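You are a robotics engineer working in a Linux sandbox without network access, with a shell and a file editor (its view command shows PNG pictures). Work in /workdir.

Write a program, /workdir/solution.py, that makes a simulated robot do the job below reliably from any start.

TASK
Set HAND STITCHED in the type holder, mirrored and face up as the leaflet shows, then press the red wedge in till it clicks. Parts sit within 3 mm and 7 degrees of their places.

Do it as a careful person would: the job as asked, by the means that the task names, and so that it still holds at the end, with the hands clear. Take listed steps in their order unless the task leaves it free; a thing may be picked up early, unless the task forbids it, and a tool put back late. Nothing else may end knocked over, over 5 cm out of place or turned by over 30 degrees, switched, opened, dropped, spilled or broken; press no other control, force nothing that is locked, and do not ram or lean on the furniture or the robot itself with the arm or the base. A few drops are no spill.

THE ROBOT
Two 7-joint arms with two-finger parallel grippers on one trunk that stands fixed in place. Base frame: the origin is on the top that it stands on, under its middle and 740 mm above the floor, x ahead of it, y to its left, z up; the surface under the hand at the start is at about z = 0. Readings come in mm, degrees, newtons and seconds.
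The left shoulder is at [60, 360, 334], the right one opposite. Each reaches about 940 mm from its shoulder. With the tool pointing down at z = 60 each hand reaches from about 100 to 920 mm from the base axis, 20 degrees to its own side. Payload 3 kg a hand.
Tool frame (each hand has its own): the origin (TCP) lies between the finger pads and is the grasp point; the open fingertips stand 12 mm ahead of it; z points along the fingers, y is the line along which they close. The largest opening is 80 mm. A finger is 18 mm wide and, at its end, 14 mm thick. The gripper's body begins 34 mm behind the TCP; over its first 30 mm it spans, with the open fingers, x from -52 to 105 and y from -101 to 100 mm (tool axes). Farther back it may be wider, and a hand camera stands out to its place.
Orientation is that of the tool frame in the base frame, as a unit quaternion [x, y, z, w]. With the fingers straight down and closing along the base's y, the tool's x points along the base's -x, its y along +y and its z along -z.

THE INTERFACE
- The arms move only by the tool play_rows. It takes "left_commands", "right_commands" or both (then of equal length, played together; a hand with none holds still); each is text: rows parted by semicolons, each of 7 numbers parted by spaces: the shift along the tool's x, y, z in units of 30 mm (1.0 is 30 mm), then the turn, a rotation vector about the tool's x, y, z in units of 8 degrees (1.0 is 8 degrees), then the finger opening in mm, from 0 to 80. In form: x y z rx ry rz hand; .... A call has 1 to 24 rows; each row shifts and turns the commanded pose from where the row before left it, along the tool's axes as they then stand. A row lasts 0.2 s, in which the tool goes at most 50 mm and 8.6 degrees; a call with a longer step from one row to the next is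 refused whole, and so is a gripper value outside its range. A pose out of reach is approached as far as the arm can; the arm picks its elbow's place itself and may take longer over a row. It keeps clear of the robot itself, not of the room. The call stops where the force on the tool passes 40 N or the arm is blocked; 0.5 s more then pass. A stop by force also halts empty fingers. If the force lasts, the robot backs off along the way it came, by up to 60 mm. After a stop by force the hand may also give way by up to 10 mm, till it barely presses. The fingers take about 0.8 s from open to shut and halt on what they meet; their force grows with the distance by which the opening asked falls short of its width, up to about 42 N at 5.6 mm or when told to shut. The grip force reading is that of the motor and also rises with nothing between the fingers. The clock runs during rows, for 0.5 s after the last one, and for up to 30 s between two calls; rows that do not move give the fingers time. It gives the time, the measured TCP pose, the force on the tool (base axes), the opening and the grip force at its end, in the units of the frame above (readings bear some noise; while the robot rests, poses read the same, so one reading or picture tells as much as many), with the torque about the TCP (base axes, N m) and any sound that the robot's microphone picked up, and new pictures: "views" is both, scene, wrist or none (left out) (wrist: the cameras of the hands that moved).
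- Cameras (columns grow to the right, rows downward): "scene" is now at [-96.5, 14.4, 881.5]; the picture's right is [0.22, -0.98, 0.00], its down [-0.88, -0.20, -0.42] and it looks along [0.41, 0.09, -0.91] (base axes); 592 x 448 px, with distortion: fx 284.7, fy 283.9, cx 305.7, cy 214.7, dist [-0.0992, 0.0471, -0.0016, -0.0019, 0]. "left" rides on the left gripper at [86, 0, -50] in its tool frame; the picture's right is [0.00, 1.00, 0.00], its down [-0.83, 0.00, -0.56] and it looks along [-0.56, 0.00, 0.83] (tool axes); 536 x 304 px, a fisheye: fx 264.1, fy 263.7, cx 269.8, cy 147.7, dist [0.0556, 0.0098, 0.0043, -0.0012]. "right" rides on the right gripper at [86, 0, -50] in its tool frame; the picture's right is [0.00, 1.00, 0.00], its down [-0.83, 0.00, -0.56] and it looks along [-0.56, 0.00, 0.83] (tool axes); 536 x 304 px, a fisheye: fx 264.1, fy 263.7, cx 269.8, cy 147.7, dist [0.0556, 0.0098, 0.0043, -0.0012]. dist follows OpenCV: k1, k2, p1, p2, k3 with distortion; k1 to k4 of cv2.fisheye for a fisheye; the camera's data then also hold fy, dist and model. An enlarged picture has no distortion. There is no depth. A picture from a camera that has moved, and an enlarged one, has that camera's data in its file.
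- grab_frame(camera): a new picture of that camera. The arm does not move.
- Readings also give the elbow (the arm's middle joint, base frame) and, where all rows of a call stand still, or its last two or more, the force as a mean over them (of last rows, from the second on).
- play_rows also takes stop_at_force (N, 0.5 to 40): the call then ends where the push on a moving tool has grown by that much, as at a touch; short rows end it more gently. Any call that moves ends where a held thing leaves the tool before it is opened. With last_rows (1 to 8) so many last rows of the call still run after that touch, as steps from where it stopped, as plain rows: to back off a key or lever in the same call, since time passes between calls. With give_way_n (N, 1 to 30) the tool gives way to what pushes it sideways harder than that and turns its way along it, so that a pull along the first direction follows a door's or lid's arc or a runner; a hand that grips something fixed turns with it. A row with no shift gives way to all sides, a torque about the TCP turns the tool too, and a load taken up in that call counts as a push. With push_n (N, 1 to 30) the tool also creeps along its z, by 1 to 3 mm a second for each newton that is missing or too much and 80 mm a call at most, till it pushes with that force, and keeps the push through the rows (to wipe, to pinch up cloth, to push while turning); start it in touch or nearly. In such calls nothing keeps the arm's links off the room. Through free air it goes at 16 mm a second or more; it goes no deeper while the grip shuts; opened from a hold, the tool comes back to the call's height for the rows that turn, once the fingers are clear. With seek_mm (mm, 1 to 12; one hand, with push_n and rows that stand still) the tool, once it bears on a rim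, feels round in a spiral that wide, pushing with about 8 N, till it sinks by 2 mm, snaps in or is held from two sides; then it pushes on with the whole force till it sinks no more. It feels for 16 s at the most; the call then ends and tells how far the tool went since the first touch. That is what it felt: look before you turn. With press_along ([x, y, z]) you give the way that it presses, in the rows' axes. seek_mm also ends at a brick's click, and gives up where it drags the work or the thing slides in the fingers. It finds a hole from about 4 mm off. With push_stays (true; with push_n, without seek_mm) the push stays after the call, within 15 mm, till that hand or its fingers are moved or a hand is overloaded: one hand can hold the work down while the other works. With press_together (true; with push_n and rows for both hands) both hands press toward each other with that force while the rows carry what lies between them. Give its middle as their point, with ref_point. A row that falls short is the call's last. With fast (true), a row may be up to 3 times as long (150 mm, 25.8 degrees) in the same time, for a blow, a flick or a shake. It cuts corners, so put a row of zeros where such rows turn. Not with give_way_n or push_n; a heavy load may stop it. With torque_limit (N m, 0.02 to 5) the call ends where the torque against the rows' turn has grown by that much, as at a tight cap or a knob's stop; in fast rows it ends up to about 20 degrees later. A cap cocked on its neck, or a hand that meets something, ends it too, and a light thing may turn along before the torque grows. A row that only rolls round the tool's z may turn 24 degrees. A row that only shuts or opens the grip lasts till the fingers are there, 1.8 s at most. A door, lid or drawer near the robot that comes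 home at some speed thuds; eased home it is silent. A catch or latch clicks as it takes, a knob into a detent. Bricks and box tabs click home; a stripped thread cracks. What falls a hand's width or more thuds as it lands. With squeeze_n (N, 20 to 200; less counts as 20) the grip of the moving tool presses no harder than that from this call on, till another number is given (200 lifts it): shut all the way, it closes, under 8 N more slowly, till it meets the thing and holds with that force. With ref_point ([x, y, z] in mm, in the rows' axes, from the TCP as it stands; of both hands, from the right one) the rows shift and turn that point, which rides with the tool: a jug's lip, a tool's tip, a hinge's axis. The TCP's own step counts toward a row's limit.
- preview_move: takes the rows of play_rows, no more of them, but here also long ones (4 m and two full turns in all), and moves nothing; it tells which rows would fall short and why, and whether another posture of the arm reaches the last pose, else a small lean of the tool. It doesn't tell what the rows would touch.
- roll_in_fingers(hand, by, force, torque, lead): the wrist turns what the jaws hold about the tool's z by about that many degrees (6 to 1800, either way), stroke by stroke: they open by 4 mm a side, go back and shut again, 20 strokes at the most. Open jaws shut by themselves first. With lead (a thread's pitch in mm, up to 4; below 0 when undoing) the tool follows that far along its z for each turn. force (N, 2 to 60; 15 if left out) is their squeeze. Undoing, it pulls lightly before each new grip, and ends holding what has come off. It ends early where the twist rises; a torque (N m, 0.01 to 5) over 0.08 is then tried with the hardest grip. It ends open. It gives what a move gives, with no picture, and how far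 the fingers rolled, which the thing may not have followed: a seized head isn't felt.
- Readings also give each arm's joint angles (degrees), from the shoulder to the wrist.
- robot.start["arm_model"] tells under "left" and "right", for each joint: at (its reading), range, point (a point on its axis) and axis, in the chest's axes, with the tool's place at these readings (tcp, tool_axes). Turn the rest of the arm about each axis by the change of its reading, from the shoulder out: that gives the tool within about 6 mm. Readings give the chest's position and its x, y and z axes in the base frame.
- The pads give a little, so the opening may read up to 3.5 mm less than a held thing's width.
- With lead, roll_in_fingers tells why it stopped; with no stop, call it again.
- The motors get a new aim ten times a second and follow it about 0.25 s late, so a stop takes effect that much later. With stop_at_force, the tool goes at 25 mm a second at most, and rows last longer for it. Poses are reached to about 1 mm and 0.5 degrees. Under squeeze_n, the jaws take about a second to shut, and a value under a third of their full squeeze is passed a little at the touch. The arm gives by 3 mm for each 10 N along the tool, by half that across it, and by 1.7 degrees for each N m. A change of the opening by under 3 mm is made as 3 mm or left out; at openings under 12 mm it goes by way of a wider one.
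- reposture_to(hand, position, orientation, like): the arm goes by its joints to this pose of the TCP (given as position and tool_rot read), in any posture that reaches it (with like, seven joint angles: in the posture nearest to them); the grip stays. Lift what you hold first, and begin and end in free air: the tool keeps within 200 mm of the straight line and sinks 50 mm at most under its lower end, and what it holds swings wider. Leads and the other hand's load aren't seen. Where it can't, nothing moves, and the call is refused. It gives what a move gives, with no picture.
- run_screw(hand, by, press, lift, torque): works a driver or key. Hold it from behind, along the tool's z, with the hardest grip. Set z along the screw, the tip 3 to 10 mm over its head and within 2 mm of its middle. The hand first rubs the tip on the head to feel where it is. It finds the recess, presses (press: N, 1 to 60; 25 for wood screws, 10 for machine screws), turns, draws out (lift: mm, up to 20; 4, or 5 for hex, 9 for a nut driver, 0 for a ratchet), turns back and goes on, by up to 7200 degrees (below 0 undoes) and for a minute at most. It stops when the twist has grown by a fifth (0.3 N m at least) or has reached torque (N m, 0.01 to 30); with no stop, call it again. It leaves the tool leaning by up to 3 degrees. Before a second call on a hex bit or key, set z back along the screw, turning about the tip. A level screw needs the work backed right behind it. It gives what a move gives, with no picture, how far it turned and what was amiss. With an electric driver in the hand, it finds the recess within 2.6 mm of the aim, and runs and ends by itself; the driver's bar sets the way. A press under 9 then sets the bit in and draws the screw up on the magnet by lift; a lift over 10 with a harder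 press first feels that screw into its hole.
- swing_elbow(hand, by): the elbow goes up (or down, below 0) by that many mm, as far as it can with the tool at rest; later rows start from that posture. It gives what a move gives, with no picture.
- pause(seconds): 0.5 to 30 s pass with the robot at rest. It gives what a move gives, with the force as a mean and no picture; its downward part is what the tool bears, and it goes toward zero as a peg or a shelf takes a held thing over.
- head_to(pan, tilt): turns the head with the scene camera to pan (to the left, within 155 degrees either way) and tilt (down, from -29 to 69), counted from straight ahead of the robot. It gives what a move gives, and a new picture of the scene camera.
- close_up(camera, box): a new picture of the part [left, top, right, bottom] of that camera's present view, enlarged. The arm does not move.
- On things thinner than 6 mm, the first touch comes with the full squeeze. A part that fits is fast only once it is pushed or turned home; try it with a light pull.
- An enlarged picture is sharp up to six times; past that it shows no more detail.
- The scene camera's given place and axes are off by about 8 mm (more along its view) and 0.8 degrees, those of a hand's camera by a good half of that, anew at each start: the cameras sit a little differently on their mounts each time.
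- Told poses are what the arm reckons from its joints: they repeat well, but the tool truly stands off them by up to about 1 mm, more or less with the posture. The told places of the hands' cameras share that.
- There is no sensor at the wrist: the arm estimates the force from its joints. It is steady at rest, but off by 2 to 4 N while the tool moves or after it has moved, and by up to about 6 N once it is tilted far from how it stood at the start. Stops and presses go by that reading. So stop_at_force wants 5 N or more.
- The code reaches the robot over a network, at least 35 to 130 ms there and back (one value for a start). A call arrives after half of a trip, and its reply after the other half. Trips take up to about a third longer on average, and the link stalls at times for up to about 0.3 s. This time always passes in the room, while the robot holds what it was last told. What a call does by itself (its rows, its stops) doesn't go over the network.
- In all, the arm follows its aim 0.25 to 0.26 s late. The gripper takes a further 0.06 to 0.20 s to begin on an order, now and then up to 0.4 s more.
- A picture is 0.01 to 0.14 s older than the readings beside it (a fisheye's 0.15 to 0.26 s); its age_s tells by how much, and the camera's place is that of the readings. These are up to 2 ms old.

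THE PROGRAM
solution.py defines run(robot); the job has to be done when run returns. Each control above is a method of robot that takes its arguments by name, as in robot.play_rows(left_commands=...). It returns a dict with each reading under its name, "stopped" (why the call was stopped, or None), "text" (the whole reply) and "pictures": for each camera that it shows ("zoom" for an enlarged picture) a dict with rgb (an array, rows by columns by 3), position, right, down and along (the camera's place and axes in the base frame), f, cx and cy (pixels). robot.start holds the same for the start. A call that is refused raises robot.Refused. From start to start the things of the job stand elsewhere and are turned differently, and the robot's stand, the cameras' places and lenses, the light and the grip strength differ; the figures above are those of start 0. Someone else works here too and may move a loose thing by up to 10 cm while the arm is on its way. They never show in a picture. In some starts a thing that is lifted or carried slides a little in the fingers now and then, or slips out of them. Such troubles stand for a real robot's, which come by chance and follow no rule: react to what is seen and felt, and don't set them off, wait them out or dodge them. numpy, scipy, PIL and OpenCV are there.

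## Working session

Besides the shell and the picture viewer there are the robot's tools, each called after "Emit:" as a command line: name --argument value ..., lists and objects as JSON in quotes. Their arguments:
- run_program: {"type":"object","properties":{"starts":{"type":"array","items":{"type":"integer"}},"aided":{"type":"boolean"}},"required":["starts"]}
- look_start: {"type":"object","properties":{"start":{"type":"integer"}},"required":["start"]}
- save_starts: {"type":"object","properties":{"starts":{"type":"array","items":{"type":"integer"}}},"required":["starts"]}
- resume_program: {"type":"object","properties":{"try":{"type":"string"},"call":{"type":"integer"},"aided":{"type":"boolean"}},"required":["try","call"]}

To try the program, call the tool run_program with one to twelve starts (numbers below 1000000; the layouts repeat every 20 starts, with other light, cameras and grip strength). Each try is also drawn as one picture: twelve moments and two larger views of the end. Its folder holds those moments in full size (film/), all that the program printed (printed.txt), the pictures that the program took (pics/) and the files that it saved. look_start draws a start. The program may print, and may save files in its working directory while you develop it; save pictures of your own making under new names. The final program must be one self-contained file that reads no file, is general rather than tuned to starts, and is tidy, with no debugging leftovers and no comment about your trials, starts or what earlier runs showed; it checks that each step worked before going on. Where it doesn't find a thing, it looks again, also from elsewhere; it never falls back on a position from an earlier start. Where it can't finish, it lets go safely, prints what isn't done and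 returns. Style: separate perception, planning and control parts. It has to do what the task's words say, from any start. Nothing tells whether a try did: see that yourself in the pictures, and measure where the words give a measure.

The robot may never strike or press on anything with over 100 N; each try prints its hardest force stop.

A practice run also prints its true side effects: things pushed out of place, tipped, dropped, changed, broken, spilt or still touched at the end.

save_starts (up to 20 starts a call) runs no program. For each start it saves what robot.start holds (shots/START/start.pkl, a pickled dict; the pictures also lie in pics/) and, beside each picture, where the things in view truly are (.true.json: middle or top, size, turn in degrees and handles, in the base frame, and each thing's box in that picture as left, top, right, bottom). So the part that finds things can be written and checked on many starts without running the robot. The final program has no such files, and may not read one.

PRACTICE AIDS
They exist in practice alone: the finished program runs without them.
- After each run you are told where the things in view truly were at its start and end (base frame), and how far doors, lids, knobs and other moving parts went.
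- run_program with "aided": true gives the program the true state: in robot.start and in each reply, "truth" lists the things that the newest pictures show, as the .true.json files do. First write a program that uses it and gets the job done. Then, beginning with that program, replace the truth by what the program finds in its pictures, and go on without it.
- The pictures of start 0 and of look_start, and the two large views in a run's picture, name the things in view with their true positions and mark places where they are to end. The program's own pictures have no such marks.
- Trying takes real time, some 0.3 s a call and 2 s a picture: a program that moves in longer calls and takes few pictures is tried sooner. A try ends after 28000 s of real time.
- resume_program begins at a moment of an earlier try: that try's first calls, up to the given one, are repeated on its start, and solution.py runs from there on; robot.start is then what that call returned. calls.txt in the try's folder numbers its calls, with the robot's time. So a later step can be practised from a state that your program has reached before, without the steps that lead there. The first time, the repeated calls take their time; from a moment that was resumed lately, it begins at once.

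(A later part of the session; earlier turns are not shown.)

```bash
cd /workdir && cut -c1-250 runs/016_start14/out.txt | head -130
```

```text
   2.1 #1     move left [[390.  360.1 540. ] h-0.0 l-0.0] 3  err [ 0.6  0.   0.4  0.1 -0.1 -0. ] F [ 1.2 -1.  -1.6] gap 80.0 q [ -3 -39   2 124   1  95  -2]  
   4.5 #2     move right [[ 390.  -359.9  540. ] h-0.0 l-0.0] 3  err [ 0.4  0.6  0.4 -0.  -0.1 -0.2] F [ 0.2  0.  -2.1] gap 80.0 q [  2 -39  -1 124  -1  95   1]  
   6.5 #3     move left [[292.9 288.1 313.2] h-0.0 l25.0] 1  err [ 0.6 -0.1  0.1 -0.2  0.2 -0. ] F [ 0.4  1.9 -1.1] gap 80.0 q [  2 -39  10 154  10  89   6]  
   6.5 #5    fit_mount (v0, v1)  => [[ 85.6   7.  -53.5] h89.7 l0.2] (0.2s)
   9.5 #6     move left [[390.  360.1 540. ] h-0.0 l-0.0] 3  err [ 0.   0.4  0.  -0.   0.1 -0.1] F [-0.4 -0.5 -0.6] gap 80.0 q [ -4 -39   2 124   1  95  -2]  
  11.5 #7     move right [[ 292.9 -287.9  313.2] h-0.0 l25.0] 1  err [ 0.5  0.3 -0.1 -0.2  0.1  0.3] F [-1.3 -1.1  1.1] gap 80.0 q [  6 -39   6 155   8  89   8]  
  11.5 #9    fit_mount (v2, v3)  => [[ 89.9  -4.3 -55.9] h89.9 l-0.3] (0.2s)
  14.5 #10     move right [[ 390.  -359.9  540. ] h-0.0 l-0.0] 3  err [-0.2 -0.5 -0.3  0.1  0.   0.3] F [ 0.  -0.7  1.1] gap 80.0 q [  1 -39  -1 124  -1  95   1]  
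  15.7 #11     move left [[390.  360.1 540. ] h-0.0 l-0.0] 3  err [-0.2  0.2  0.  -0.   0.1 -0.1] F [-0.3 -0.3 -0.5] gap 80.0 q [ -4 -39   2 124   1  95  -2]  
  17.9 #12     move left [[329.3 500.  313.1] h-0.0 l28.0] 1  err [-0.4  0.  -0.6 -0.1  0.  -0. ] F [-0.4  0.3  1. ] gap 80.0 q [-10 -26 -10 145 -13  88 -15]  
  19.6 #14     move left [[309.3 295.  313.1] h-0.0 l28.0] 1  err [ 0.1  0.  -0.  -0.1  0.  -0. ] F [0.7 2.3 0.3] gap 80.0 q [  3 -33   7 151   7  90   6]  
  21.8 #16     move left [[303.6  97.1 311.4] h-40.0 l20.0] 1  err [ 0.5 -0.9  0.4 -0.3 -0.1  0.4] F [ 1.2  1.8 -1.2] gap 80.0 q [ 21 -21  24 140   9  80  -2]  
  24.8 #18     move left [[390.  360.1 540. ] h-0.0 l-0.0] 3  err [ 0.5  0.6 -0.4  0.1 -0.3 -0.2] F [-1.7 -0.1  0.5] gap 80.0 q [  0 -39   0 124   0  95   0]  
  26.0 #19     move right [[ 390.  -359.9  540. ] h-0.0 l-0.0] 3  err [-0.3 -0.3 -0.1  0.1  0.  -0.1] F [-0.1 -1.9  0.3] gap 80.0 q [  2 -39  -1 124  -1  95   1]  
  28.1 #20     move right [[ 309.3 -185.   313.1] h-0.0 l28.0] 1  err [ 1.   1.  -0.3 -0.1  0.  -0. ] F [-1.   0.6  0.1] gap 80.0 q [ 10 -27  15 146  17  87  18]  
  30.1 #22     move right [[303.6  12.9 311.4] h40.0 l20.0] 1  err [-0.   2.1 -1.  -0.2  0.2 -0.3] F [-0.7 -1.2 -0.6] gap 80.0 q [ 23  -5  31 124   8  80  11]  
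  31.1 #23     move right [[303.6  12.9 311.4] h40.0 l20.0] 1  err [ 0.2 -1.   0.3  0.1 -0.1 -0.1] F [-0.2  0.1 -0.2] gap 80.0 q [ 23  -6  31 125   7  80  11]  
  31.1 #24    spot_holder (v4, v5, v6, v7, v8)  => [[300.  43.   0.] h-42.0 l0.0] (0.6s)
  31.1 #24    spot_trays (v4, v5, v6, v7, v8)  => ([[312. 307.   0.] h82.5 l0.0], [[ 294. -203.    0.] h-0.0 l0.0]) (0.8s)
  35.1 #25     move right [[307.1  69.6 212.9] h75.0 l30.0] 3  err [ 0.  -0.8 -0.3  0.2 -0.1  0.5] F [-0.7 -0.4 -2.1] gap 80.0 q [ 30  20  35 112 -16  82  -2]  
  35.1 #27    fit_holder (v9, v10) [[300.  43.   0.] h-42.0 l0.0] => ([[299.9  44.6   0. ] h-43.8 l0.0], 0.73) (0.2s)
  35.1 #27    find_set v9 0 nominal -101.5 => <_ [-102.2    0.    26. ] h-0.0 z[ 0.  0. 10.] m0.55> (0.0s)
  35.1 #27    find_set v9 1 nominal -89.0 => None (0.1s)
  42.0 #29     move right [[285.6 291.8 193. ] h-150.0 l30.0] 5  err [ 0.8  1.   0.5  0.2  0.2 -0.1] F [-0.8 -0.8 -1.6] gap 80.0 q [ 42  32  34 107 -65  39 -91]  
  42.0 #30    find_pieces v11  => (<D [355.7 254.4  15.8] h-94.3 z[ 0.  0. 10.] m0.89>, <A [306.4 261.6  15.8] h-92.8 z[ 0.  0. 10.] m0.89>, <D [271.6 367.3  15.8] h-97.0 z[ 0.  0. 10.] m0.85>, <P [313.5 311.1  15.8] h-102.9 z[ 0.  0. 10.] m0.90>, <H
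  51.3 #32     move right [[ 320.4 -187.8  193. ] h30.0 l30.0] 5  err [ 0.2 -0.3  0.4  0.  -0.1  0.4] F [-1.6 -1.6 -1. ] gap 80.0 q [ -6 -12  39 150   8  70  -4]  
  51.3 #33    find_pieces v12  => (<C [ 348.3 -224.3   15.8] h33.4 z[ 0.  0. 10.] m0.81>, <T [ 295.3 -154.6   15.8] h-95.0 z[ 0.  0. 10.] m0.86>, <I [ 345.1 -154.5   15.8] h84.4 z[ 0.  0. 10.] m0.88>, <L [ 295.  -204.4   15.8] h-86.0 z[ 0.  0. 10.] m
  51.3 #33 PLAN 1 Carry(0.32 right <D [355.7 254.4  15.8] h-94.3 z[ 0.  0. 10.] m0.89> [[355.5 251.7  28. ] h85.7 l-0.0] -> [[237.6 104.4  39. ] h136.2 l-0.0] True) (0.1s)
  57.8 #34     move right [[355.5 251.7  76. ] h85.7 l-0.0] 5  err [-0.  -0.4 -1.   0.2 -0.   0.2] F [-1.4 -0.4 -1.1] gap 24.7 q [ 32  51  38  94 -39  50   1]  
  57.8 #35    find_again v13 <D [355.7 254.4  15.8] h-94.3 z[ 0.  0. 10.] m0.89> => <D [357.4 254.8  15.8] h-94.6 z[ 0.  0. 10.] m0.91> (0.2s)
  60.8 #36     move right [[357.2 252.1  28. ] h85.4 l-0.0] 2 9.0 err [ 0.3 -0.5 -0.9 -0.   0.  -0.2] F [-0.6  0.3 -0.1] gap 24.7 q [ 33  56  36  92 -43  47   2]  
  62.3 #37     move right  0  err [0. 0. 0. 0. 0. 0.] F [-0.3  0.3 -0.2] gap 15.2 q [ 33  56  36  92 -43  47   2]  
  63.4 #38     move right [[357.2 252.1  60. ] h85.4 l-0.0] 1  err [ 0.5 -0.3 -0.8 -0.   0.  -0.2] F [-1.7 -0.9 -1.4] gap 15.2 q [ 32  53  38  93 -41  49   1]  
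  65.6 #39     move right [[234.2 107.6  76. ] h136.2 l-0.0] 5  err [-0.5  0.  -0.6 -0.  -0.1  0.2] F [-1.3 -0.3 -2. ] gap 15.2 q [ 12  35  53 133 -51  36 -31]  
  65.6 #40    fit_held v14 <D [-3.   0.  13.2] h180.0 z[  0.   0. -10.] m1.00> => <D [-3.9 -0.1 14.6] h180.0 z[-1.5  0.  -9.9] m0.80> (0.0s)
  65.6 #40    fit_holder (v14) [[299.9  44.6   0. ] h-43.8 l0.0] => ([[300.8  44.8   0. ] h-43.6 l0.0], 0.61) (0.0s)
  65.6 #40    find_set v14 0 nominal -101.5 => <_ [-100.8    0.    26. ] h-0.0 z[ 0.  0. 10.] m0.43> (0.0s)
  68.1 #41     move right [[243.3  99.4  41.8] h136.4 l-8.4] 2 12.0 err [-0.9  0.3 -0.6  0.3  0.1  0.1] F [-0.2  0.6 -1.1] gap 15.2 q [ 10  40  48 134 -55  26 -34]  
  69.8 #42     move right [[240.  102.5  41.8] h136.4 l-8.4] 1 9.0 err [-0.3  0.1 -1.2  0.1  0.   0.1] F [-2.3 -1.5 -0.4] gap 15.2 q [ 10  41  49 134 -55  26 -34]  
  71.4 #43     move right  0  err [0. 0. 0. 0. 0. 0.] F [-1.  -0.2  0.2] gap 24.2 q [ 10  41  49 134 -55  26 -34]  
  72.7 #44     move right [[240.  102.5  89.8] h136.4 l-8.4] 1  err [-0.2  0.2 -0.1  0.1  0.   0.1] F [ 0.5 -2.1  0. ] gap 24.2 q [  3  36  58 137 -47  30 -38]  
  72.7 #45    find_set v15 1 nominal -89.0 => <D [-91.    0.   26.8] h-0.0 z[ 0.  0. 10.] m0.82> (0.0s)
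  72.7 #45 PLAN 2 Carry(2.12 left <E [ 345.3 -254.1   15.8] h-90.9 z[ 0.  0. 10.] m0.90> [[ 345.3 -256.8   28. ] h-90.9 l-0.0] -> [[248.5  94.7  39. ] h-43.6 l-0.0] True) (0.1s)
  76.8 #46     move right [[ 390.  -359.9  540. ] h-0.0 l-0.0] 3  err [ 77.2 231.3 159.    0.5   0.1 -67.8] F [-1.  -0.7 -2.1] gap 24.2 q [-85  54 140 145 -32  82   5] stopped in row 16 (right hand): the arm was blocked (forearm on something outside)
  81.5 #47     reposture_to None
  86.1 #48     move left [[ 345.3 -256.8   76. ] h-90.9 l-0.0] 5  err [-0.3 -2.3  0.1  0.2 -0.   0. ] F [-0.9  1.  -0.9] gap 25.0 q [ 42  46  27  95 -27  45 -10]  
  87.0 #49     move left [[ 345.3 -256.8   76. ] h-90.9 l-0.0] 1  err [ 0.5  0.4  0.1  0.1 -0.1  0. ] F [-1.3  0.4 -1.4] gap 25.0 q [ 42  46  27  95 -27  45 -10]  
  87.0 #50    find_again v16 <E [ 345.3 -254.1   15.8] h-90.9 z[ 0.  0. 10.] m0.90> => <E [ 345.3 -255.1   15.8] h-90.0 z[ 0.  0. 10.] m0.86> (0.2s)
  90.0 #51     move left [[ 345.3 -257.8   28. ] h-90.0 l-0.0] 2 9.0 err [ 0.5  1.2 -0.3 -0.4 -0.2  0.3] F [ 0.1 -0.1  0.8] gap 25.0 q [ 44  51  24  93 -29  42  -8]  
  91.5 #52     move left  0  err [0. 0. 0. 0. 0. 0.] F [ 0.1 -0.1  0.8] gap 15.2 q [ 44  51  24  93 -29  42  -8]  
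  92.7 #53     move left [[ 345.3 -257.8   60. ] h-90.0 l-0.0] 1  err [ 0.6  1.1  0.3 -0.1  0.2  0.3] F [-1.2  0.4 -0.1] gap 15.2 q [ 43  48  26  94 -27  45  -9]  
  95.2 #54     move left [[256.   87.5  75.2] h-43.6 l-0.0] 5  err [ 0.   0.4  0.5 -0.3 -0.1 -0. ] F [0.  0.8 0. ] gap 15.2 q [ 27   3  25 167 -10  10  18]  
  95.2 #55    fit_held v17 <E [ 2.2  0.  12.4] h0.0 z[  0.  -0. -10.] m1.00> => <E [ 2.9  0.1 12.1] h0.0 z[ -0.1  -0.  -10. ] m0.79> (0.0s)
  95.2 #55    fit_holder (v17) [[300.8  44.8   0. ] h-43.6 l0.0] => ([[298.1  45.5   0. ] h-43.9 l0.0], 0.63) (0.0s)
  95.2 #55    find_set v17 1 nominal -89.0 => <D [-86.    0.   26.8] h-0.0 z[ 0.  0. 10.] m0.94> (0.0s)
  97.6 #56     move left [[250.5  91.1  40. ] h-43.9 l0.6] 2 12.0 err [-0.2  0.4  0.2 -0.  -0.1  0.2] F [-0.6  0.2  0.2] gap 15.2 q [ 37  12  10 165 -28   4  31]  
  99.8 #57     move left [[245.6  95.9  40. ] h-43.9 l0.6] 1 9.0 err [-0.8  0.1 -0.1 -0.  -0.1  0.2] F [0.8 0.3 0.2] gap 15.2 q [ 38  12   9 166 -29   4  31]  
 101.7 #58     move left  0  err [0. 0. 0. 0. 0. 0.] F [0.2 0.2 0.3] gap 24.2 q [ 38  12   9 166 -29   4  31]  
 103.0 #59     move left [[245.6  95.9  88. ] h-43.9 l0.6] 1  err [ 0.1  0.5  0.5 -0.  -0.1  0.2] F [-0.3  0.5 -0.8] gap 24.2 q [ 24  -2  33 169   5  13   7]  
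 103.0 #60    find_set v18 2 nominal -75.0 => <E [-74.5   0.   26.8] h-0.0 z[ 0.  0. 10.] m0.94> (0.0s)
 103.0 #60 PLAN 3 Carry(0.64 right <H [370.1 353.   15.8] h-92.4 z[ 0.  0. 10.] m0.84> [[369.9 350.3  28. ] h87.6 l-0.0] -> [[256.1  85.9  39. ] h136.1 l-0.0] True) (0.1s)
 106.8 #61     move left [[390.  360.1 540. ] h-0.0 l-0.0] 3  err [ 0.3  0.  -0.5  0.   0.1  0.1] F [-1.8 -0.2 -2.2] gap 24.2 q [  1 -39  -1 124   0  95   0]  
 111.6 #62     move right [[369.9 350.3  76. ] h87.6 l-0.0] 5  err [ 0.5  2.6 -0.7 -0.2  0.   0.1] F [ 0.6 -1.2 -0.8] gap 24.2 q [ 51  64  27  60 -28  62 -10]  
 112.6 #63     move right [[369.9 350.3  76. ] h87.6 l-0.0] 1  err [-0.   0.1  0.7 -0.2  0.   0.1] F [-0.3 -1.  -0.7] gap 24.2 q [ 51  65  27  59 -28  62 -10]  
 112.6 #64    find_again v19 <H [370.1 353.   15.8] h-92.4 z[ 0.  0. 10.] m0.84> => <H [371.1 353.5  15.8] h-92.7 z[ 0.  0. 10.] m0.86> (0.2s)
 115.5 #65     move right [[371.  350.8  28. ] h87.3 l-0.0] 2 9.0 err [ 0.2 -0.2 -0.1 -0.2  0.  -0.3] F [-0.2 -1.  -1.2] gap 24.2 q [ 52  70  26  56 -28  59 -11]  
 117.0 #66     move right  0  err [0. 0. 0. 0. 0. 0.] F [-0.3 -0.8 -1. ] gap 15.2 q [ 52  70  26  56 -28  59 -11]  
 118.1 #67     move right [[371.  350.8  60. ] h87.3 l-0.0] 1  err [ 0.4 -0.3 -0.3 -0.2  0.  -0.3] F [ 0.  -0.2 -1.5] gap 15.2 q [ 51  67  26  58 -28  61 -11]  
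 120.5 #68     move right [[252.7  89.2  75. ] h136.1 l-0.0] 5  err [1.1 0.5 0.3 0.3 0.1 0.2] F [ 0.8  1.2 -1.4] gap 15.2 q [ 20  26  42 137 -40  28 -41]  
 120.5 #69    fit_held v20 <H [-2.9  0.  12.2] h180.0 z[  0.   0. -10.] m1.00> => <H [-1.8 -0.2 12.2] h180.0 z[-1.5  0.  -9.9] m0.71> (0.0s)
 120.5 #69    fit_holder (v20) [[298.1  45.5   0. ] h-43.9 l0.0] => ([[296.4  48.    0. ] h-43.7 l0.0], 0.61) (0.0s)
 120.5 #69    find_set v20 2 nominal -75.0 => None (0.0s)
 120.5 #69 TROUBLE the holder is not where it was
 121.6 #70     move right [[252.8  88.9  75. ] h136.1 l0.0] 1  err [0.6 0.4 0.4 0.2 0.1 0.1] F [ 0.6  1.1 -1.3] gap 15.2 q [ 20  26  42 137 -40  28 -41]  
 124.4 #71     move right [[370.7 349.9  59.5] h87.3 l-8.9] 5  err [-0.3  0.6 -0.2 -0.1  0.1 -0.1] F [-0.9 -1.   0.4] gap 15.2 q [ 47  62  28  71 -29  45  -9]  
 126.4 #72     move right [[370.7 349.9  27. ] h87.3 l-8.9] 2 6.0 err [-1.  -0.3 -1.1 -0.1 -0.  -0.1] F [-2.  -1.9  3.1] gap 15.2 q [ 48  66  27  69 -29  44  -9]  
 128.0 #73     move right  0  err [0. 0. 0. 0. 0. 0.] F [-2.1  0.  -0.2] gap 24.2 q [ 48  66  26  69 -29  44  -9]  
 129.4 #74     move right [[370.7 349.9  75. ] h87.3 l-8.9] 1  err [-0.4  0.   1.1 -0.1 -0.  -0.1] F [-1.4 -0.6 -0.6] gap 24.2 q [ 46  60  28  72 -28  46  -9]  
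 135.7 #76     move right [[ 390.  -359.9  540. ] h-0.0 l-0.0] 3  err [-1.2  0.6 -0.9 -0.  -0.2 -0.3] F [-1.9 -1.5 -0.3] gap 24.2 q [ -1 -39   1 124   0  95  -1]  
 136.8 #77     move left [[390.  360.1 540. ] h-0.0 l-0.0] 3  err [-0.5 -0.4 -0.1  0.   0.   0.1] F [-1.5  1.1 -1.6] gap 80.0 q [  1 -39  -1 124   0  95   0]  
 139.0 #78     move left [[329.3 500.  313.1] h-0.0 l28.0] 1  err [-0.1  0.1  0.6  0.2 -0.2  0.1] F [ 0.8  2.1 -1. ] gap 80.0 q [ -6 -26 -14 145 -14  88 -13]  
 140.8 #80     move left [[309.3 295.  313.1] h-0.0 l28.0] 1  err [-1.3 -0.4  0.4  0.1 -0.2 -0.1] F [ 0.   4.3 -0.7] gap 80.0 q [  7 -33   4 151   6  89   8]  
 142.9 #82     move left [[303.6  97.1 311.4] h-40.0 l20.0] 1  err [-0.7 -0.1  0.9  0.1  0.1 -0.1] F [0.1 2.3 1.1] gap 80.0 q [ 24 -20  20 140   8  80   0]  
 145.9 #84     move left [[390.  360.1 540. ] h-0.0 l-0.0] 3  err [ 0.3  0.2 -0.4 -0.3  0.  -0.2] F [-0.4 -0.5 -1.1] gap 80.0 q [  4 -39  -2 124  -2  95   2]  
 147.0 #85     move right [[ 390.  -359.9  540. ] h-0.0 l-0.0] 3  err [-0.2 -0.1  0.1 -0.1  0.3  0.2] F [ 0.1  0.2 -1. ] gap 80.0 q [ -1 -39   1 124   1  95   0]  
 149.2 #86     move right [[ 309.3 -185.   313.1] h-0.0 l28.0] 1  err [-1.1 -0.1  0.7  0.1 -0.2  0.1] F [-1.9 -1.5  1. ] gap 80.0 q [  8 -27  18 146  18  87  17]  
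 151.2 #88     move right [[303.6  12.9 311.4] h40.0 l20.0] 1  err [ 0.2 -0.3  0.4  0.4  0.1  0. ] F [-0.1 -0.5 -0.5] gap 80.0 q [ 20  -6  34 124   7  80  11]  
 151.2 #89    spot_holder (v21, v22, v23, v24, v25)  => [[300.  43.   0.] h-45.0 l0.0] (0.6s)
 151.2 #89    spot_trays (v21, v22, v23, v24, v25)  => ([[312. 307.   0.] h82.5 l0.0], [[ 294. -203.    0.] h-0.0 l0.0]) (0.9s)
 155.3 #90     move right [[307.1  69.6 212.9] h75.0 l30.0] 3  err [ 0.   0.3  0.7  0.1  0.  -0.2] F [-1.  -0.7 -0.5] gap 80.0 q [ 28  20  37 112 -16  82  -2]  
 155.3 #92    fit_holder (v26, v27) [[300.  43.   0.] h-45.0 l0.0] => ([[300.1  44.3   0. ] h-43.8 l0.0], 0.73) (0.2s)
 155.3 #92    find_set v26 0 nominal -101.5 => <_ [-97.8   0.   26. ] h-0.0 z[ 0.  0. 10.] m0.54> (0.0s)
 155.3 #92    find_set v26 1 nominal -89.0 => <D [-92.    0.   26.8] h-0.0 z[ 0.  0. 10.] m0.96> (0.0s)
 155.3 #92    find_set v26 2 nominal -75.0 => <E [-78.    0.   26.8] h-0.0 z[ 0.  0. 10.] m0.97> (0.0s)
 155.3 #92    find_set v26 3 nominal -61.0 => None (0.0s)
 162.0 #94     move right [[285.6 291.8 193. ] h-150.0 l30.0] 5  err [-0.3  0.1  0.6 -0.1 -0.  -0.1] F [-0.4 -0.9 -0.9] gap 80.0 q [ 40  33  37 106 -67  41 -91]  
 162.0 #95    find_pieces v28  => (<H [371.7 357.4  15.8] h88.0 z[ 0.  0. 10.] m0.89>, <A [307.3 261.7  15.8] h-92.2 z[ 0.  0. 10.] m0.90>, <P [314.5 311.3  15.8] h-102.3 z[ 0.  0. 10.] m0.90>, <N [258.1 269.1  15.8] h84.5 z[ 0.  0. 10.] m0.88>, <D [
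 171.2 #97     move right [[ 320.4 -187.8  193. ] h30.0 l30.0] 5  err [-0.7 -0.3  1.  -0.2 -0.   0.2] F [-2.4 -0.3 -0.4] gap 80.0 q [-12 -13  46 150  10  70  -6]  
 171.2 #98    find_pieces v29  => (<C [ 348.  -224.1   15.8] h31.4 z[ 0.  0. 10.] m0.86>, <I [ 344.9 -154.4   15.8] h84.0 z[ 0.  0. 10.] m0.86>, <T [ 295.  -154.6   15.8] h-94.9 z[ 0.  0. 10.] m0.92>, <L [ 294.8 -204.3   15.8] h-86.8 z[ 0.  0. 10.] m
 171.2 #98 PLAN 3 Carry(0.74 right <H [371.7 357.4  15.8] h88.0 z[ 0.  0. 10.] m0.89> [[371.6 354.7  28. ] h88.0 l-0.0] -> [[258.   84.7  39. ] h136.2 l-0.0] True) (0.2s)
 178.1 #99     move right [[371.6 354.7  76. ] h88.0 l-0.0] 5  err [ 0.1  0.7  1.  -0.  -0.2 -0. ] F [-1.2 -1.1 -0.6] gap 24.4 q [ 46  69  38  56 -39  65  -8]  
 178.1 #100    find_again v30 <H [371.7 357.4  15.8] h88.0 z[ 0.  0. 10.] m0.89> => <H [372.2 357.6  15.8] h87.4 z[ 0.  0. 10.] m0.90> (0.2s)
 181.1 #101     move right [[372.1 354.9  28. ] h87.4 l-0.0] 2 9.0 err [ 0.2  0.6  0.8 -0.  -0.2 -0.2] F [-1.1 -0.1 -0.3] gap 24.4 q [ 48  74  36  53 -40  62  -8]  
 182.8 #102     move right  0  err [0. 0. 0. 0. 0. 0.] F [-1.  -0.3  0. ] gap 15.3 q [ 48  74  36  53 -40  62  -8]  
 183.9 #103     move right [[372.1 354.9  60. ] h87.4 l-0.0] 1  err [ 0.1  0.7  1.2 -0.  -0.2 -0.2] F [ 0.  -1.3 -2. ] gap 15.3 q [ 46  72  39  55 -41  65  -7]  
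 186.3 #104     move right [[254.5  88.   74.2] h136.2 l-0.0] 5  err [-0.1 -0.1  0.  -0.1  0.   0.2] F [ 0.  -0.3 -0.9] gap 15.3 q [  6  35  55 135 -54  36 -32]  
 186.3 #105    fit_held v31 <H [-2.8  0.  11.5] h-180.0 z[ -0.  -0. -10.] m1.00> => <H [-1.1 -0.1 11. ] h-180.0 z[-1.6 -0.  -9.9] m0.72> (0.0s)
 186.3 #105    fit_holder (v31) [[300.1  44.3   0. ] h-43.8 l0.0] => ([[297.9  46.5   0. ] h-43.7 l0.0], 0.63) (0.0s)
 186.3 #105    find_set v31 2 nominal -75.0 => None (0.0s)
 186.3 #105 TROUBLE the holder is not where it was
 187.4 #106     move right [[254.5  88.1  75. ] h136.2 l0.0] 1  err [0.3 0.5 0.2 0.1 0.1 0.1] F [-0.6 -0.8 -1.2] gap 15.3 q [  6  35  55 135 -54  36 -32]  
 192.0 #107     move right [[372.4 360.4  58.4] h-92.6 l-9.0] 5  err [ 0.4 -0.9  0.5 -0.1  3.7 -0.1] F [-1.3  0.4 -1.1] gap 15.3 q [  54   87   56   27  -58   84 -191]  
 192.7 #108     move right [[372.4 360.4  58.4] h-92.6 l-9.0] 1  err [ 0.4 -0.7  0.8 -0.1  3.7 -0.1] F [-1.6  0.6 -1.2] gap 15.3 q [  54   87   56   27  -58   84 -191]  
 193.5 #109     move right [[372.4 360.4  58.4] h-92.6 l-9.0] 1  err [ 0.4 -0.8  0.8 -0.1  3.7 -0.1] F [-1.3  0.5 -1.2] gap 15.3 q [  54   87   56   27  -58   84 -191]  
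 193.5 #109 TROUBLE the right arm falls short
 196.9 #111     move right [[ 390.  -359.9  540. ] h-0.0 l-0.0] 3  err [ 16.6 682.  303.2   0.3   0.  106.8] F [ 0.  -0.2 -0.2] gap 15.3 q [  61   43    6   68   -4   69 -186]  
 198.0 #112     move left [[390.  360.1 540. ] h-0.0 l-0.0] 3  err [-0.3  0.   0.2  0.3 -0.1  0.2] F [-1.   0.7  0.4] gap 80.0 q [  4 -39  -3 124  -1  95   2]  
 198.8 #113     move left [[329.3 500.  313.1] h-0.0 l28.0] 1  err [  52.5 -139.8 -228.8    0.2  -28.1    0.2] F [-1.   0.7  0.4] gap 80.0 q [  4 -39  -3 124  -1  95   2]  
 199.5 #114     move left [[329.3 500.  313.1] h-0.0 l28.0] 1  err [  52.5 -139.9 -228.8    0.2  -28.1    0.2] F [-1.   0.7  0.5] gap 80.0 q [  4 -39  -3 124  -1  95   2]  
 200.3 #115     move left [[329.3 500.  313.1] h-0.0 l28.0] 1  err [  52.5 -139.8 -228.8    0.2  -28.1    0.2] F [-1.   0.7  0.4] gap 80.0 q [  4 -39  -3 124  -1  95   2]  
 200.3 #115 TROUBLE the left arm falls short
 201.2 #116     move left [[390.3 360.2 539.8] h-0.1 l-0.1] 1  err [0. 0. 0. 0. 0. 0.] F [-1.   0.6  0.5] gap 80.0 q [  4 -39  -3 124  -1  95   2]  
 202.3 #117     move left [[390.  360.1 540. ] h-0.0 l-0.0] 3  err [-0.3  0.1  0.2  0.2 -0.1  0.1] F [-1.   0.6  0.5] gap 80.0 q [  4 -39  -3 124  -1  95   2]  
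 203.1 #118     move left [[329.3 500.  313.1] h-0.0 l28.0] 1  err [  52.5 -139.9 -228.8    0.2  -28.1    0.2] F [-1.   0.6  0.5] gap 80.0 q [  4 -39  -3 124  -1  95   2]  
 203.8 #119     move left [[329.3 500.  313.1] h-0.0 l28.0] 1  err [  52.5 -139.9 -228.8    0.2  -28.1    0.2] F [-1.   0.7  0.5] gap 80.0 q [  4 -39  -3 124  -1  95   2]  
 204.6 #120     move left [[329.3 500.  313.1] h-0.0 l28.0] 1  err [  52.5 -139.8 -228.8    0.2  -28.1    0.2] F [-1.   0.7  0.5] gap 80.0 q [  4 -39  -3 124  -1  95   2]  
 204.6 #120 TROUBLE the left arm falls short
 205.3 #121     move left [[390.3 360.2 539.8] h-0.1 l-0.1] 1  err [0. 0. 0. 0. 0. 0.] F [-1.   0.7  0.5] gap 80.0 q [  4 -39  -3 124  -1  95   2]  
 206.4 #122     move left [[390.  360.1 540. ] h-0.0 l-0.0] 3  err [ 0.5 -0.3  0.1 -0.3  0.2  0.1] F [-0.2 -0.1  0.3] gap 80.0 q [  4 -39  -2 124  -2  95   2]  
 207.2 #123     move left [[329.3 500.  313.1] h-0.0 l28.0] 1  err [  53.3 -140.3 -228.5   -0.4  -27.8    0. ] F [-0.2 -0.1  0.3] gap 80.0 q [  4 -39  -2 124  -2  95   2]  
```

View /workdir/runs/016_start14/film.png

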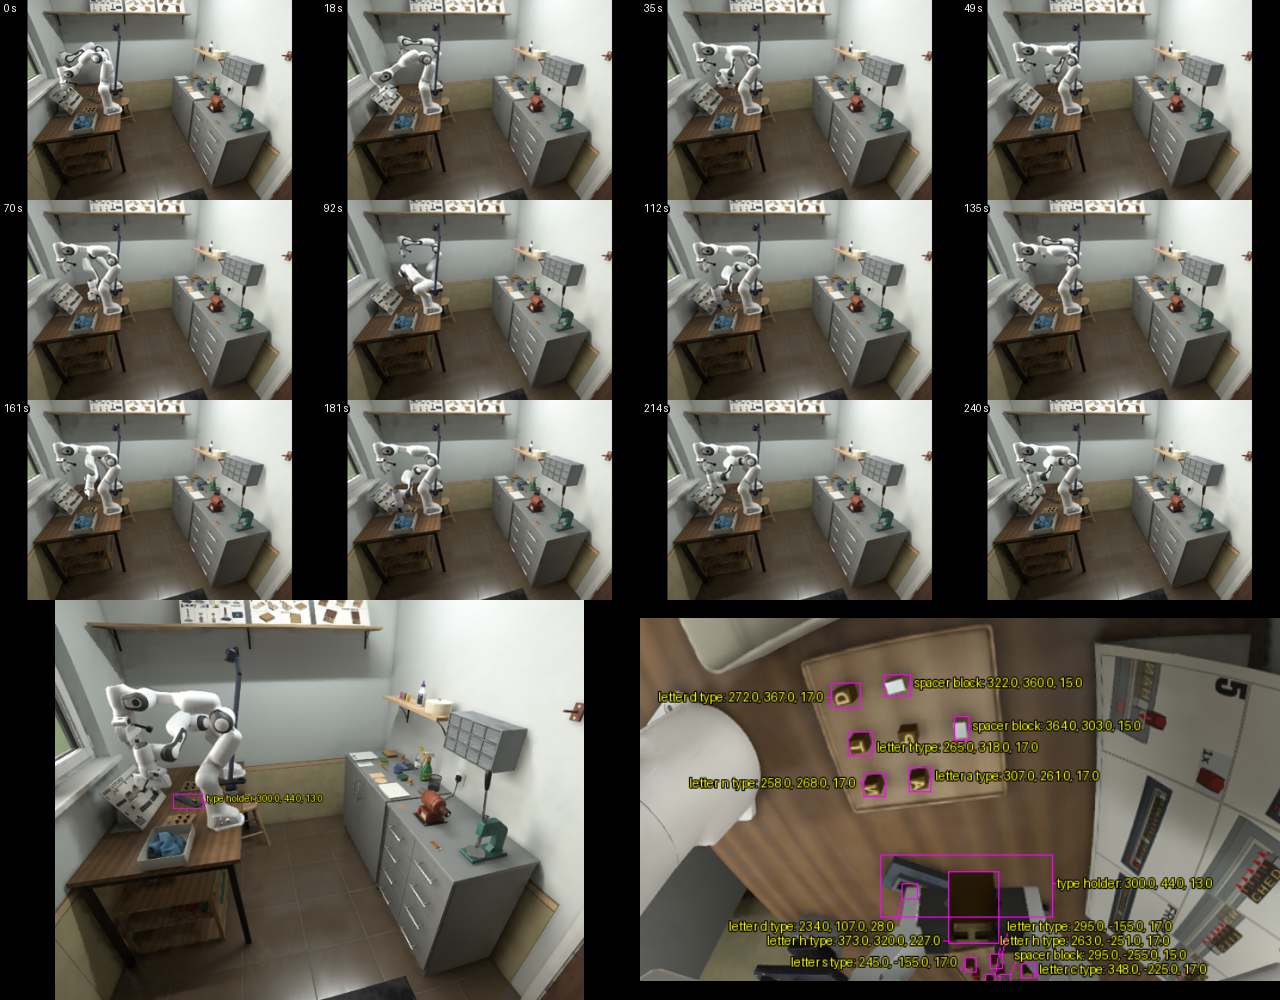

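```bash
cd /workdir && ls && wc -l src/* && cat src/00_head.py src/05_things.py src/10_view.py
```

```text
__pycache__
build.sh
dev
list.txt
m0.png
m1.png
m2.png
m3.png
mont.py
pics
runs
shots
solution.py
src
start0
tools_list.py
v.png
v2.png
   94 src/00_head.py
  167 src/05_things.py
   80 src/10_view.py
  103 src/20_edges.py
   29 src/22_fingers.py
  156 src/24_holder.py
  173 src/28_pieces.py
   61 src/30_checks.py
  116 src/38_bench.py
   98 src/40_arm.py
  238 src/45_planner.py
   95 src/60_control.py
  290 src/70_job.py
 1700 total
"""Sets HAND STITCHED in the type holder, mirrored and face up, and locks it with the wedge.

The file has five parts: geometry and object models, perception, planning, control and the job.
Lengths are in mm, angles in degrees and forces in newtons. A pose is a 4 x 4 matrix.
"""
import copy
from collections import Counter
from contextlib import suppress
from dataclasses import dataclass, field, replace
from functools import cached_property, lru_cache
from itertools import product

import cv2
import numpy as np
from scipy import ndimage
from scipy.optimize import least_squares
from scipy.spatial.transform import Rotation

# ======================================================================================
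# Geometry
# ======================================================================================

HANDS = ("left", "right")
UP = np.array([0.0, 0.0, 1.0])


def pose(position=(0, 0, 0), axes=None):
    result = np.eye(4)
    result[:3, 3] = position
    if axes is not None:
        result[:3, :3] = axes
    return result


def shift(x=0.0, y=0.0, z=0.0):
    return pose((x, y, z))


def turn(x=0.0, y=0.0, z=0.0):
    """The pose that turns by a rotation vector."""
    return pose(axes=Rotation.from_rotvec([x, y, z], degrees=True).as_matrix())


def inverse(frame):
    return pose(-frame[:3, :3].T @ frame[:3, 3], frame[:3, :3].T)


def apply(frame, points):
    return np.asarray(points, float) @ frame[:3, :3].T + frame[:3, 3]


def nudged(frame, step):
    """The frame moved along and about its own axes by six numbers."""
    return frame @ shift(*step[:3]) @ turn(*step[3:])


def difference(first, second):
    """The six numbers that nudge the first frame into the second."""
    between = inverse(first) @ second
    spin = Rotation.from_matrix(between[:3, :3]).as_rotvec(degrees=True)
    return np.concatenate([between[:3, 3], spin])


def at_height(frame, z):
    return shift(z=z - frame[2, 3]) @ frame


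def wrap(angle, middle=0.0):
    return (angle - middle + 180.0) % 360.0 - 180.0 + middle


def heading(frame):
    """The turn about the vertical, read from the y axis, which stays level in a leaning tool."""
    return float(np.degrees(np.arctan2(-frame[0, 1], frame[1, 1])))


def upright(tool):
    """The tool at the same place and heading, without its lean."""
    return tool_pose(tool[:3, 3], heading(tool))


def tool_pose(position, yaw, lean=0.0):
    """A tool that points down; a positive lean lifts the camera's side and steepens its view."""
    return shift(*position) @ turn(z=yaw) @ turn(y=180.0 + lean)


def grid(*axes):
    return np.stack(np.meshgrid(*axes, indexing="ij"), -1).astype(float)


def unit(vectors):
    return vectors / np.maximum(np.linalg.norm(vectors, axis=-1, keepdims=True), 1e-9)


# ======================================================================================
# Models of the things
# ======================================================================================

SPACER, WEDGE, UNREAD = "_", "#", "?"
LINE = "_HAND_STITCHED_"[::-1] + WEDGE  # as set from the holder's plain end to its marked end

# The holder's parts as half length, half width and top; its x axis points to the marked end.
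PLATE = (127.3, 28.0, 16.0)
RIM_OUTSIDE = (113.4, 14.35, 25.0)
RIM_INSIDE = (108.4, 9.45, 25.0)
SLOT = (107.0, 8.2, 16.0)
MARK = shift(99.0, -21.0)
WEDGE_PLACE = 99.3
TRAY_HALF, TRAY_FLOOR, TRAY_RIM = 90.0, 5.0, 10.0
BASKET_RIM, LEAFLET_SLOPE = 70.0, 1.75
RELIEF = 1.5  # how far a letter stands out of its type


def along_segments(segments, spacing, inset=0.0):
    """Points at about that spacing on each segment, with the segment's direction."""
    points, directions = [], []
    for first, last in np.asarray(segments, float):
        length = np.linalg.norm(last - first)
        count = max(1, round((length - 2 * inset) / spacing))
        steps = inset + (np.arange(count) + 0.5) * (length - 2 * inset) / count
        points.append(first + np.outer(steps / length, last - first))
        directions.append(np.tile((last - first) / length, (count, 1)))
    return np.vstack(points), np.vstack(directions)


def loop(corners):
    return list(zip(corners, np.roll(corners, -1, axis=0)))


def rectangle(half_x, half_y, z):
    return np.array([[-half_x, -half_y, z], [half_x, -half_y, z], [half_x, half_y, z], [-half_x, half_y, z]])


def arc(x, y, half_x, half_y, first, last):
    angles = np.radians(np.linspace(first, last, 13))
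    return list(zip(x + half_x * np.cos(angles), y + half_y * np.sin(angles)))


# The middle lines of the letters' strokes, as they print.
STROKES = {
    "A": [[(-4.5, -6), (-0.4, 6), (0.4, 6), (4.5, -6)], [(-3, -2.3), (3, -2.3)]],
    "C": [arc(0, 0, 4.3, 5.1, 35, 325)],
    "D": [[(0, -5), (-4.1, -5), (-4.1, 5), *arc(-0.3, 0, 4.4, 5, 90, -90)]],
    "E": [[(3.8, 5), (-3.8, 5), (-3.8, -5), (4, -5)], [(-3.8, 0), (3.3, 0)]],
    "H": [[(-3.9, -6), (-3.9, 6)], [(3.9, -6), (3.9, 6)], [(-3.9, 0), (3.9, 0)]],
    "I": [[(0, -6), (0, 6)]],
    "L": [[(-3.4, 6), (-3.4, -5), (3.8, -5)]],
    "N": [[(-4, -6), (-4, 6), (-3.4, 6), (3.4, -6), (4, -6), (4, 6)]],
    "P": [[(-3.7, -6), (-3.7, 5), *arc(0.6, 2.1, 3.1, 2.9, 90, -90), (-3.7, -0.8)]],
    "S": [[*arc(0, 2.6, 3.6, 2.5, 15, 260), *arc(0.1, -2.5, 3.9, 2.6, 80, -168)]],
    "T": [[(-4.4, 5), (4.4, 5)], [(0, 5), (0, -6)]],
}


@dataclass(frozen=True)
class Shape:
    """A block with a tapered foot. Its origin is its middle; z points to its face."""

    metal: str
    size: tuple
    taper: tuple = (2.0, 0.8)  # height and inset
    knob: tuple = (0.0, 0.0)  # height and radius

    @property
    def half(self):
        return np.array(self.size) / 2

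    @cached_property
    def rings(self):
        """The corners at the face, at the top of the taper and at the sole."""
        (x, y, z), (height, inset) = self.half, self.taper
        return rectangle(x, y, z), rectangle(x, y, height - z), rectangle(x - inset, y - inset, -z)

    @cached_property
    def parts(self):
        """The corners of each convex part."""
        height, radius = self.knob
        knob = [[(x, y, self.half[2] + rise) for x, y in arc(0, 0, reach, reach, 0, 360)]
                for rise, reach in ((0, radius), (height - 1.5, radius), (height, radius - 1.5))]
        return [np.vstack(self.rings)] + [np.vstack(knob)] * (height > 0)

    @cached_property
    def corners(self):
        return np.vstack(self.parts)

    @cached_property
    def edges(self):
        """Points on the block's edges, their directions, and the normals of the two faces beside each."""
        face, waist, sole = self.rings
        sides = np.array([[0, -1, 0], [1, 0, 0], [0, 1, 0], [-1, 0, 0]])
        slopes = unit(sides - UP * self.taper[1] / self.taper[0])
        ends = [*loop(face), *loop(waist), *loop(sole), *zip(face, waist), *zip(waist, sole)]
        faces = [*zip(sides, [UP] * 4), *zip(sides, slopes), *zip(slopes, [-UP] * 4),
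                 *zip(sides, np.roll(sides, 1, 0)), *zip(slopes, np.roll(slopes, 1, 0))]
        parts = [along_segments([pair], 1.2, 0.5) for pair in ends]
        normals = np.repeat(faces, [len(points) for points, _ in parts], axis=0)
        return *(np.vstack(part) for part in zip(*parts)), normals


SHAPES = {letter: Shape("brass", (9 if letter == "I" else 14, 16, 21.5)) for letter in (*STROKES, UNREAD)}
SHAPES[SPACER] = Shape("steel", (11, 16, 20))
SHAPES[WEDGE] = Shape("red", (16, 16, 22), (4.0, 2.2), (6.0, 6.8))
SYMMETRY = {"H": 2, "I": 2, "N": 2, SPACER: 2, WEDGE: 4}  # equal turns about the piece's z


@dataclass(eq=False)
class Piece:
    kind: str
    pose: np.ndarray
    match: float = 1.0

    @property
    def shape(self):
        return SHAPES[self.kind]

    @property
    def place(self):
        return self.pose[:3, 3]

    @property
    def upright(self):
        return self.pose[2, 2] > 0.9

    @property
    def corners(self):
        return apply(self.pose, self.shape.corners)

    @property
    def foot(self):
        return self.corners[:, 2].min()

    @property
    def box(self):
        return self.pose, self.shape.corners.min(0), self.shape.corners.max(0)

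    def moved(self, step):
        """The piece shifted, and turned about its middle, in the outer frame's axes."""
        return Piece(self.kind, shift(*self.place) @ step @ shift(*-self.place) @ self.pose, self.match)

    def seen_from(self, frame):
        return Piece(self.kind, inverse(frame) @ self.pose, self.match)

    def carried_by(self, frame):
        return Piece(self.kind, frame @ self.pose, self.match)

    def resting(self, level):
        """The piece raised or lowered so that it rests on that level."""
        return self.moved(shift(z=level - self.foot))

    def twins(self):
        """The poses in which the piece looks the same."""
        return [self.pose @ turn(z=angle) for angle in range(0, 360, 360 // SYMMETRY.get(self.kind, 1))]


def line_piece(index):
    """A piece of the line in the holder's frame, when the line is pushed up to the plain end."""
    widths = [SHAPES[kind].size[0] for kind in LINE]
    x = WEDGE_PLACE if LINE[index] == WEDGE else sum(widths[:index]) + widths[index] / 2 - SLOT[0]
    return Piece(LINE[index], shift(x)).resting(SLOT[2])


# ======================================================================================
# Perception: cameras
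# ======================================================================================

CAMERA_AXES = unit(np.array([[0.0, 1.0, 0.0], [-0.827, 0.0, -0.562], [-0.562, 0.0, 0.827]])).T
NOMINAL_MOUNT = pose((86.0, 0.0, -50.0), CAMERA_AXES)


class View:
    """One picture of a hand's camera, with the tool's pose and opening when it was taken."""

    def __init__(self, picture, tool, opening, mount=NOMINAL_MOUNT):
        self.rgb = np.asarray(picture["rgb"])
        self.focal = np.array([picture["f"], picture.get("fy", picture["f"])], float)
        self.centre = np.array([picture["cx"], picture["cy"]], float)
        self.bend = np.asarray(picture["dist"]) if picture.get("model") == "fisheye" else None
        self.tool, self.opening, self.mount = tool, opening, mount
        self.size = np.array(self.rgb.shape[1::-1])

    def placed(self, tool, mount):
        """The same picture, as taken from another pose."""
        twin = copy.copy(self)
        twin.tool, twin.mount = tool, mount
        return twin

    @cached_property
    def tones(self):
        """The picture with its exposure levelled and its shadows lifted."""
        rgb = self.rgb.astype(np.float32)
        return np.sqrt((rgb + 4.0) / np.float32(np.percentile(rgb[::4, ::4], 80) + 4.0))

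    @cached_property
    def hues(self):
        """Per pixel: the logs of red over green, of blue over green, and of the brightness."""
        logs = np.log(cv2.GaussianBlur(self.rgb.astype(np.float32), (0, 0), 0.8) + 6.0)
        return np.dstack([logs[..., 0] - logs[..., 1], logs[..., 2] - logs[..., 1], logs[..., 1]])

    @cached_property
    def grain(self):
        """The direction of the edge at each pixel, as a doubled angle that is short on weak edges."""
        smooth = cv2.GaussianBlur(self.tones, (0, 0), 1.2)
        across, down = (cv2.Sobel(smooth, cv2.CV_32F, *order, scale=0.125) for order in ((1, 0), (0, 1)))
        xx, xy, yy = (across**2).sum(2), (across * down).sum(2), (down**2).sum(2)
        return np.dstack([yy - xx, -2 * xy]) / (xx + yy + np.float32(0.02**2))[..., None]

    @property
    def camera(self):
        return self.tool @ self.mount

    def project(self, points, camera=None):
        local = apply(inverse(self.camera if camera is None else camera), points)
        flat = local[..., :2] / np.maximum(local[..., 2:], 1e-3)
        if self.bend is not None:
            radius = np.linalg.norm(flat, axis=-1, keepdims=True) + 1e-12
            angle = np.arctan(radius)
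            flat = flat * angle * np.polyval([*self.bend[::-1], 1.0], angle**2) / radius
        return flat * self.focal + self.centre

    def shows(self, points):
        pixels = self.project(points)
        return ((pixels > 4) & (pixels < self.size - 5)).all(-1)

    def scale(self, points):
        """Pixels per mm at these points."""
        return self.focal[0] / np.maximum(apply(inverse(self.camera), points)[..., 2], 1.0)

    def on_level(self, pixels, z):
        """Where the rays through these pixels meet the level plane at height z."""
        flat = (np.asarray(pixels, float) - self.centre) / self.focal
        if self.bend is not None:
            radius = np.linalg.norm(flat, axis=-1, keepdims=True) + 1e-12
            angle = radius
            for _ in range(8):
                angle = radius / np.polyval([*self.bend[::-1], 1.0], angle**2)
            flat = flat * np.tan(angle) / radius
        rays = np.concatenate([flat, np.ones_like(flat[..., :1])], -1) @ self.camera[:3, :3].T
        eye = self.camera[:3, 3]
        return eye + rays * (z - eye[2]) / np.minimum(rays[..., 2:], -1e-3)
```

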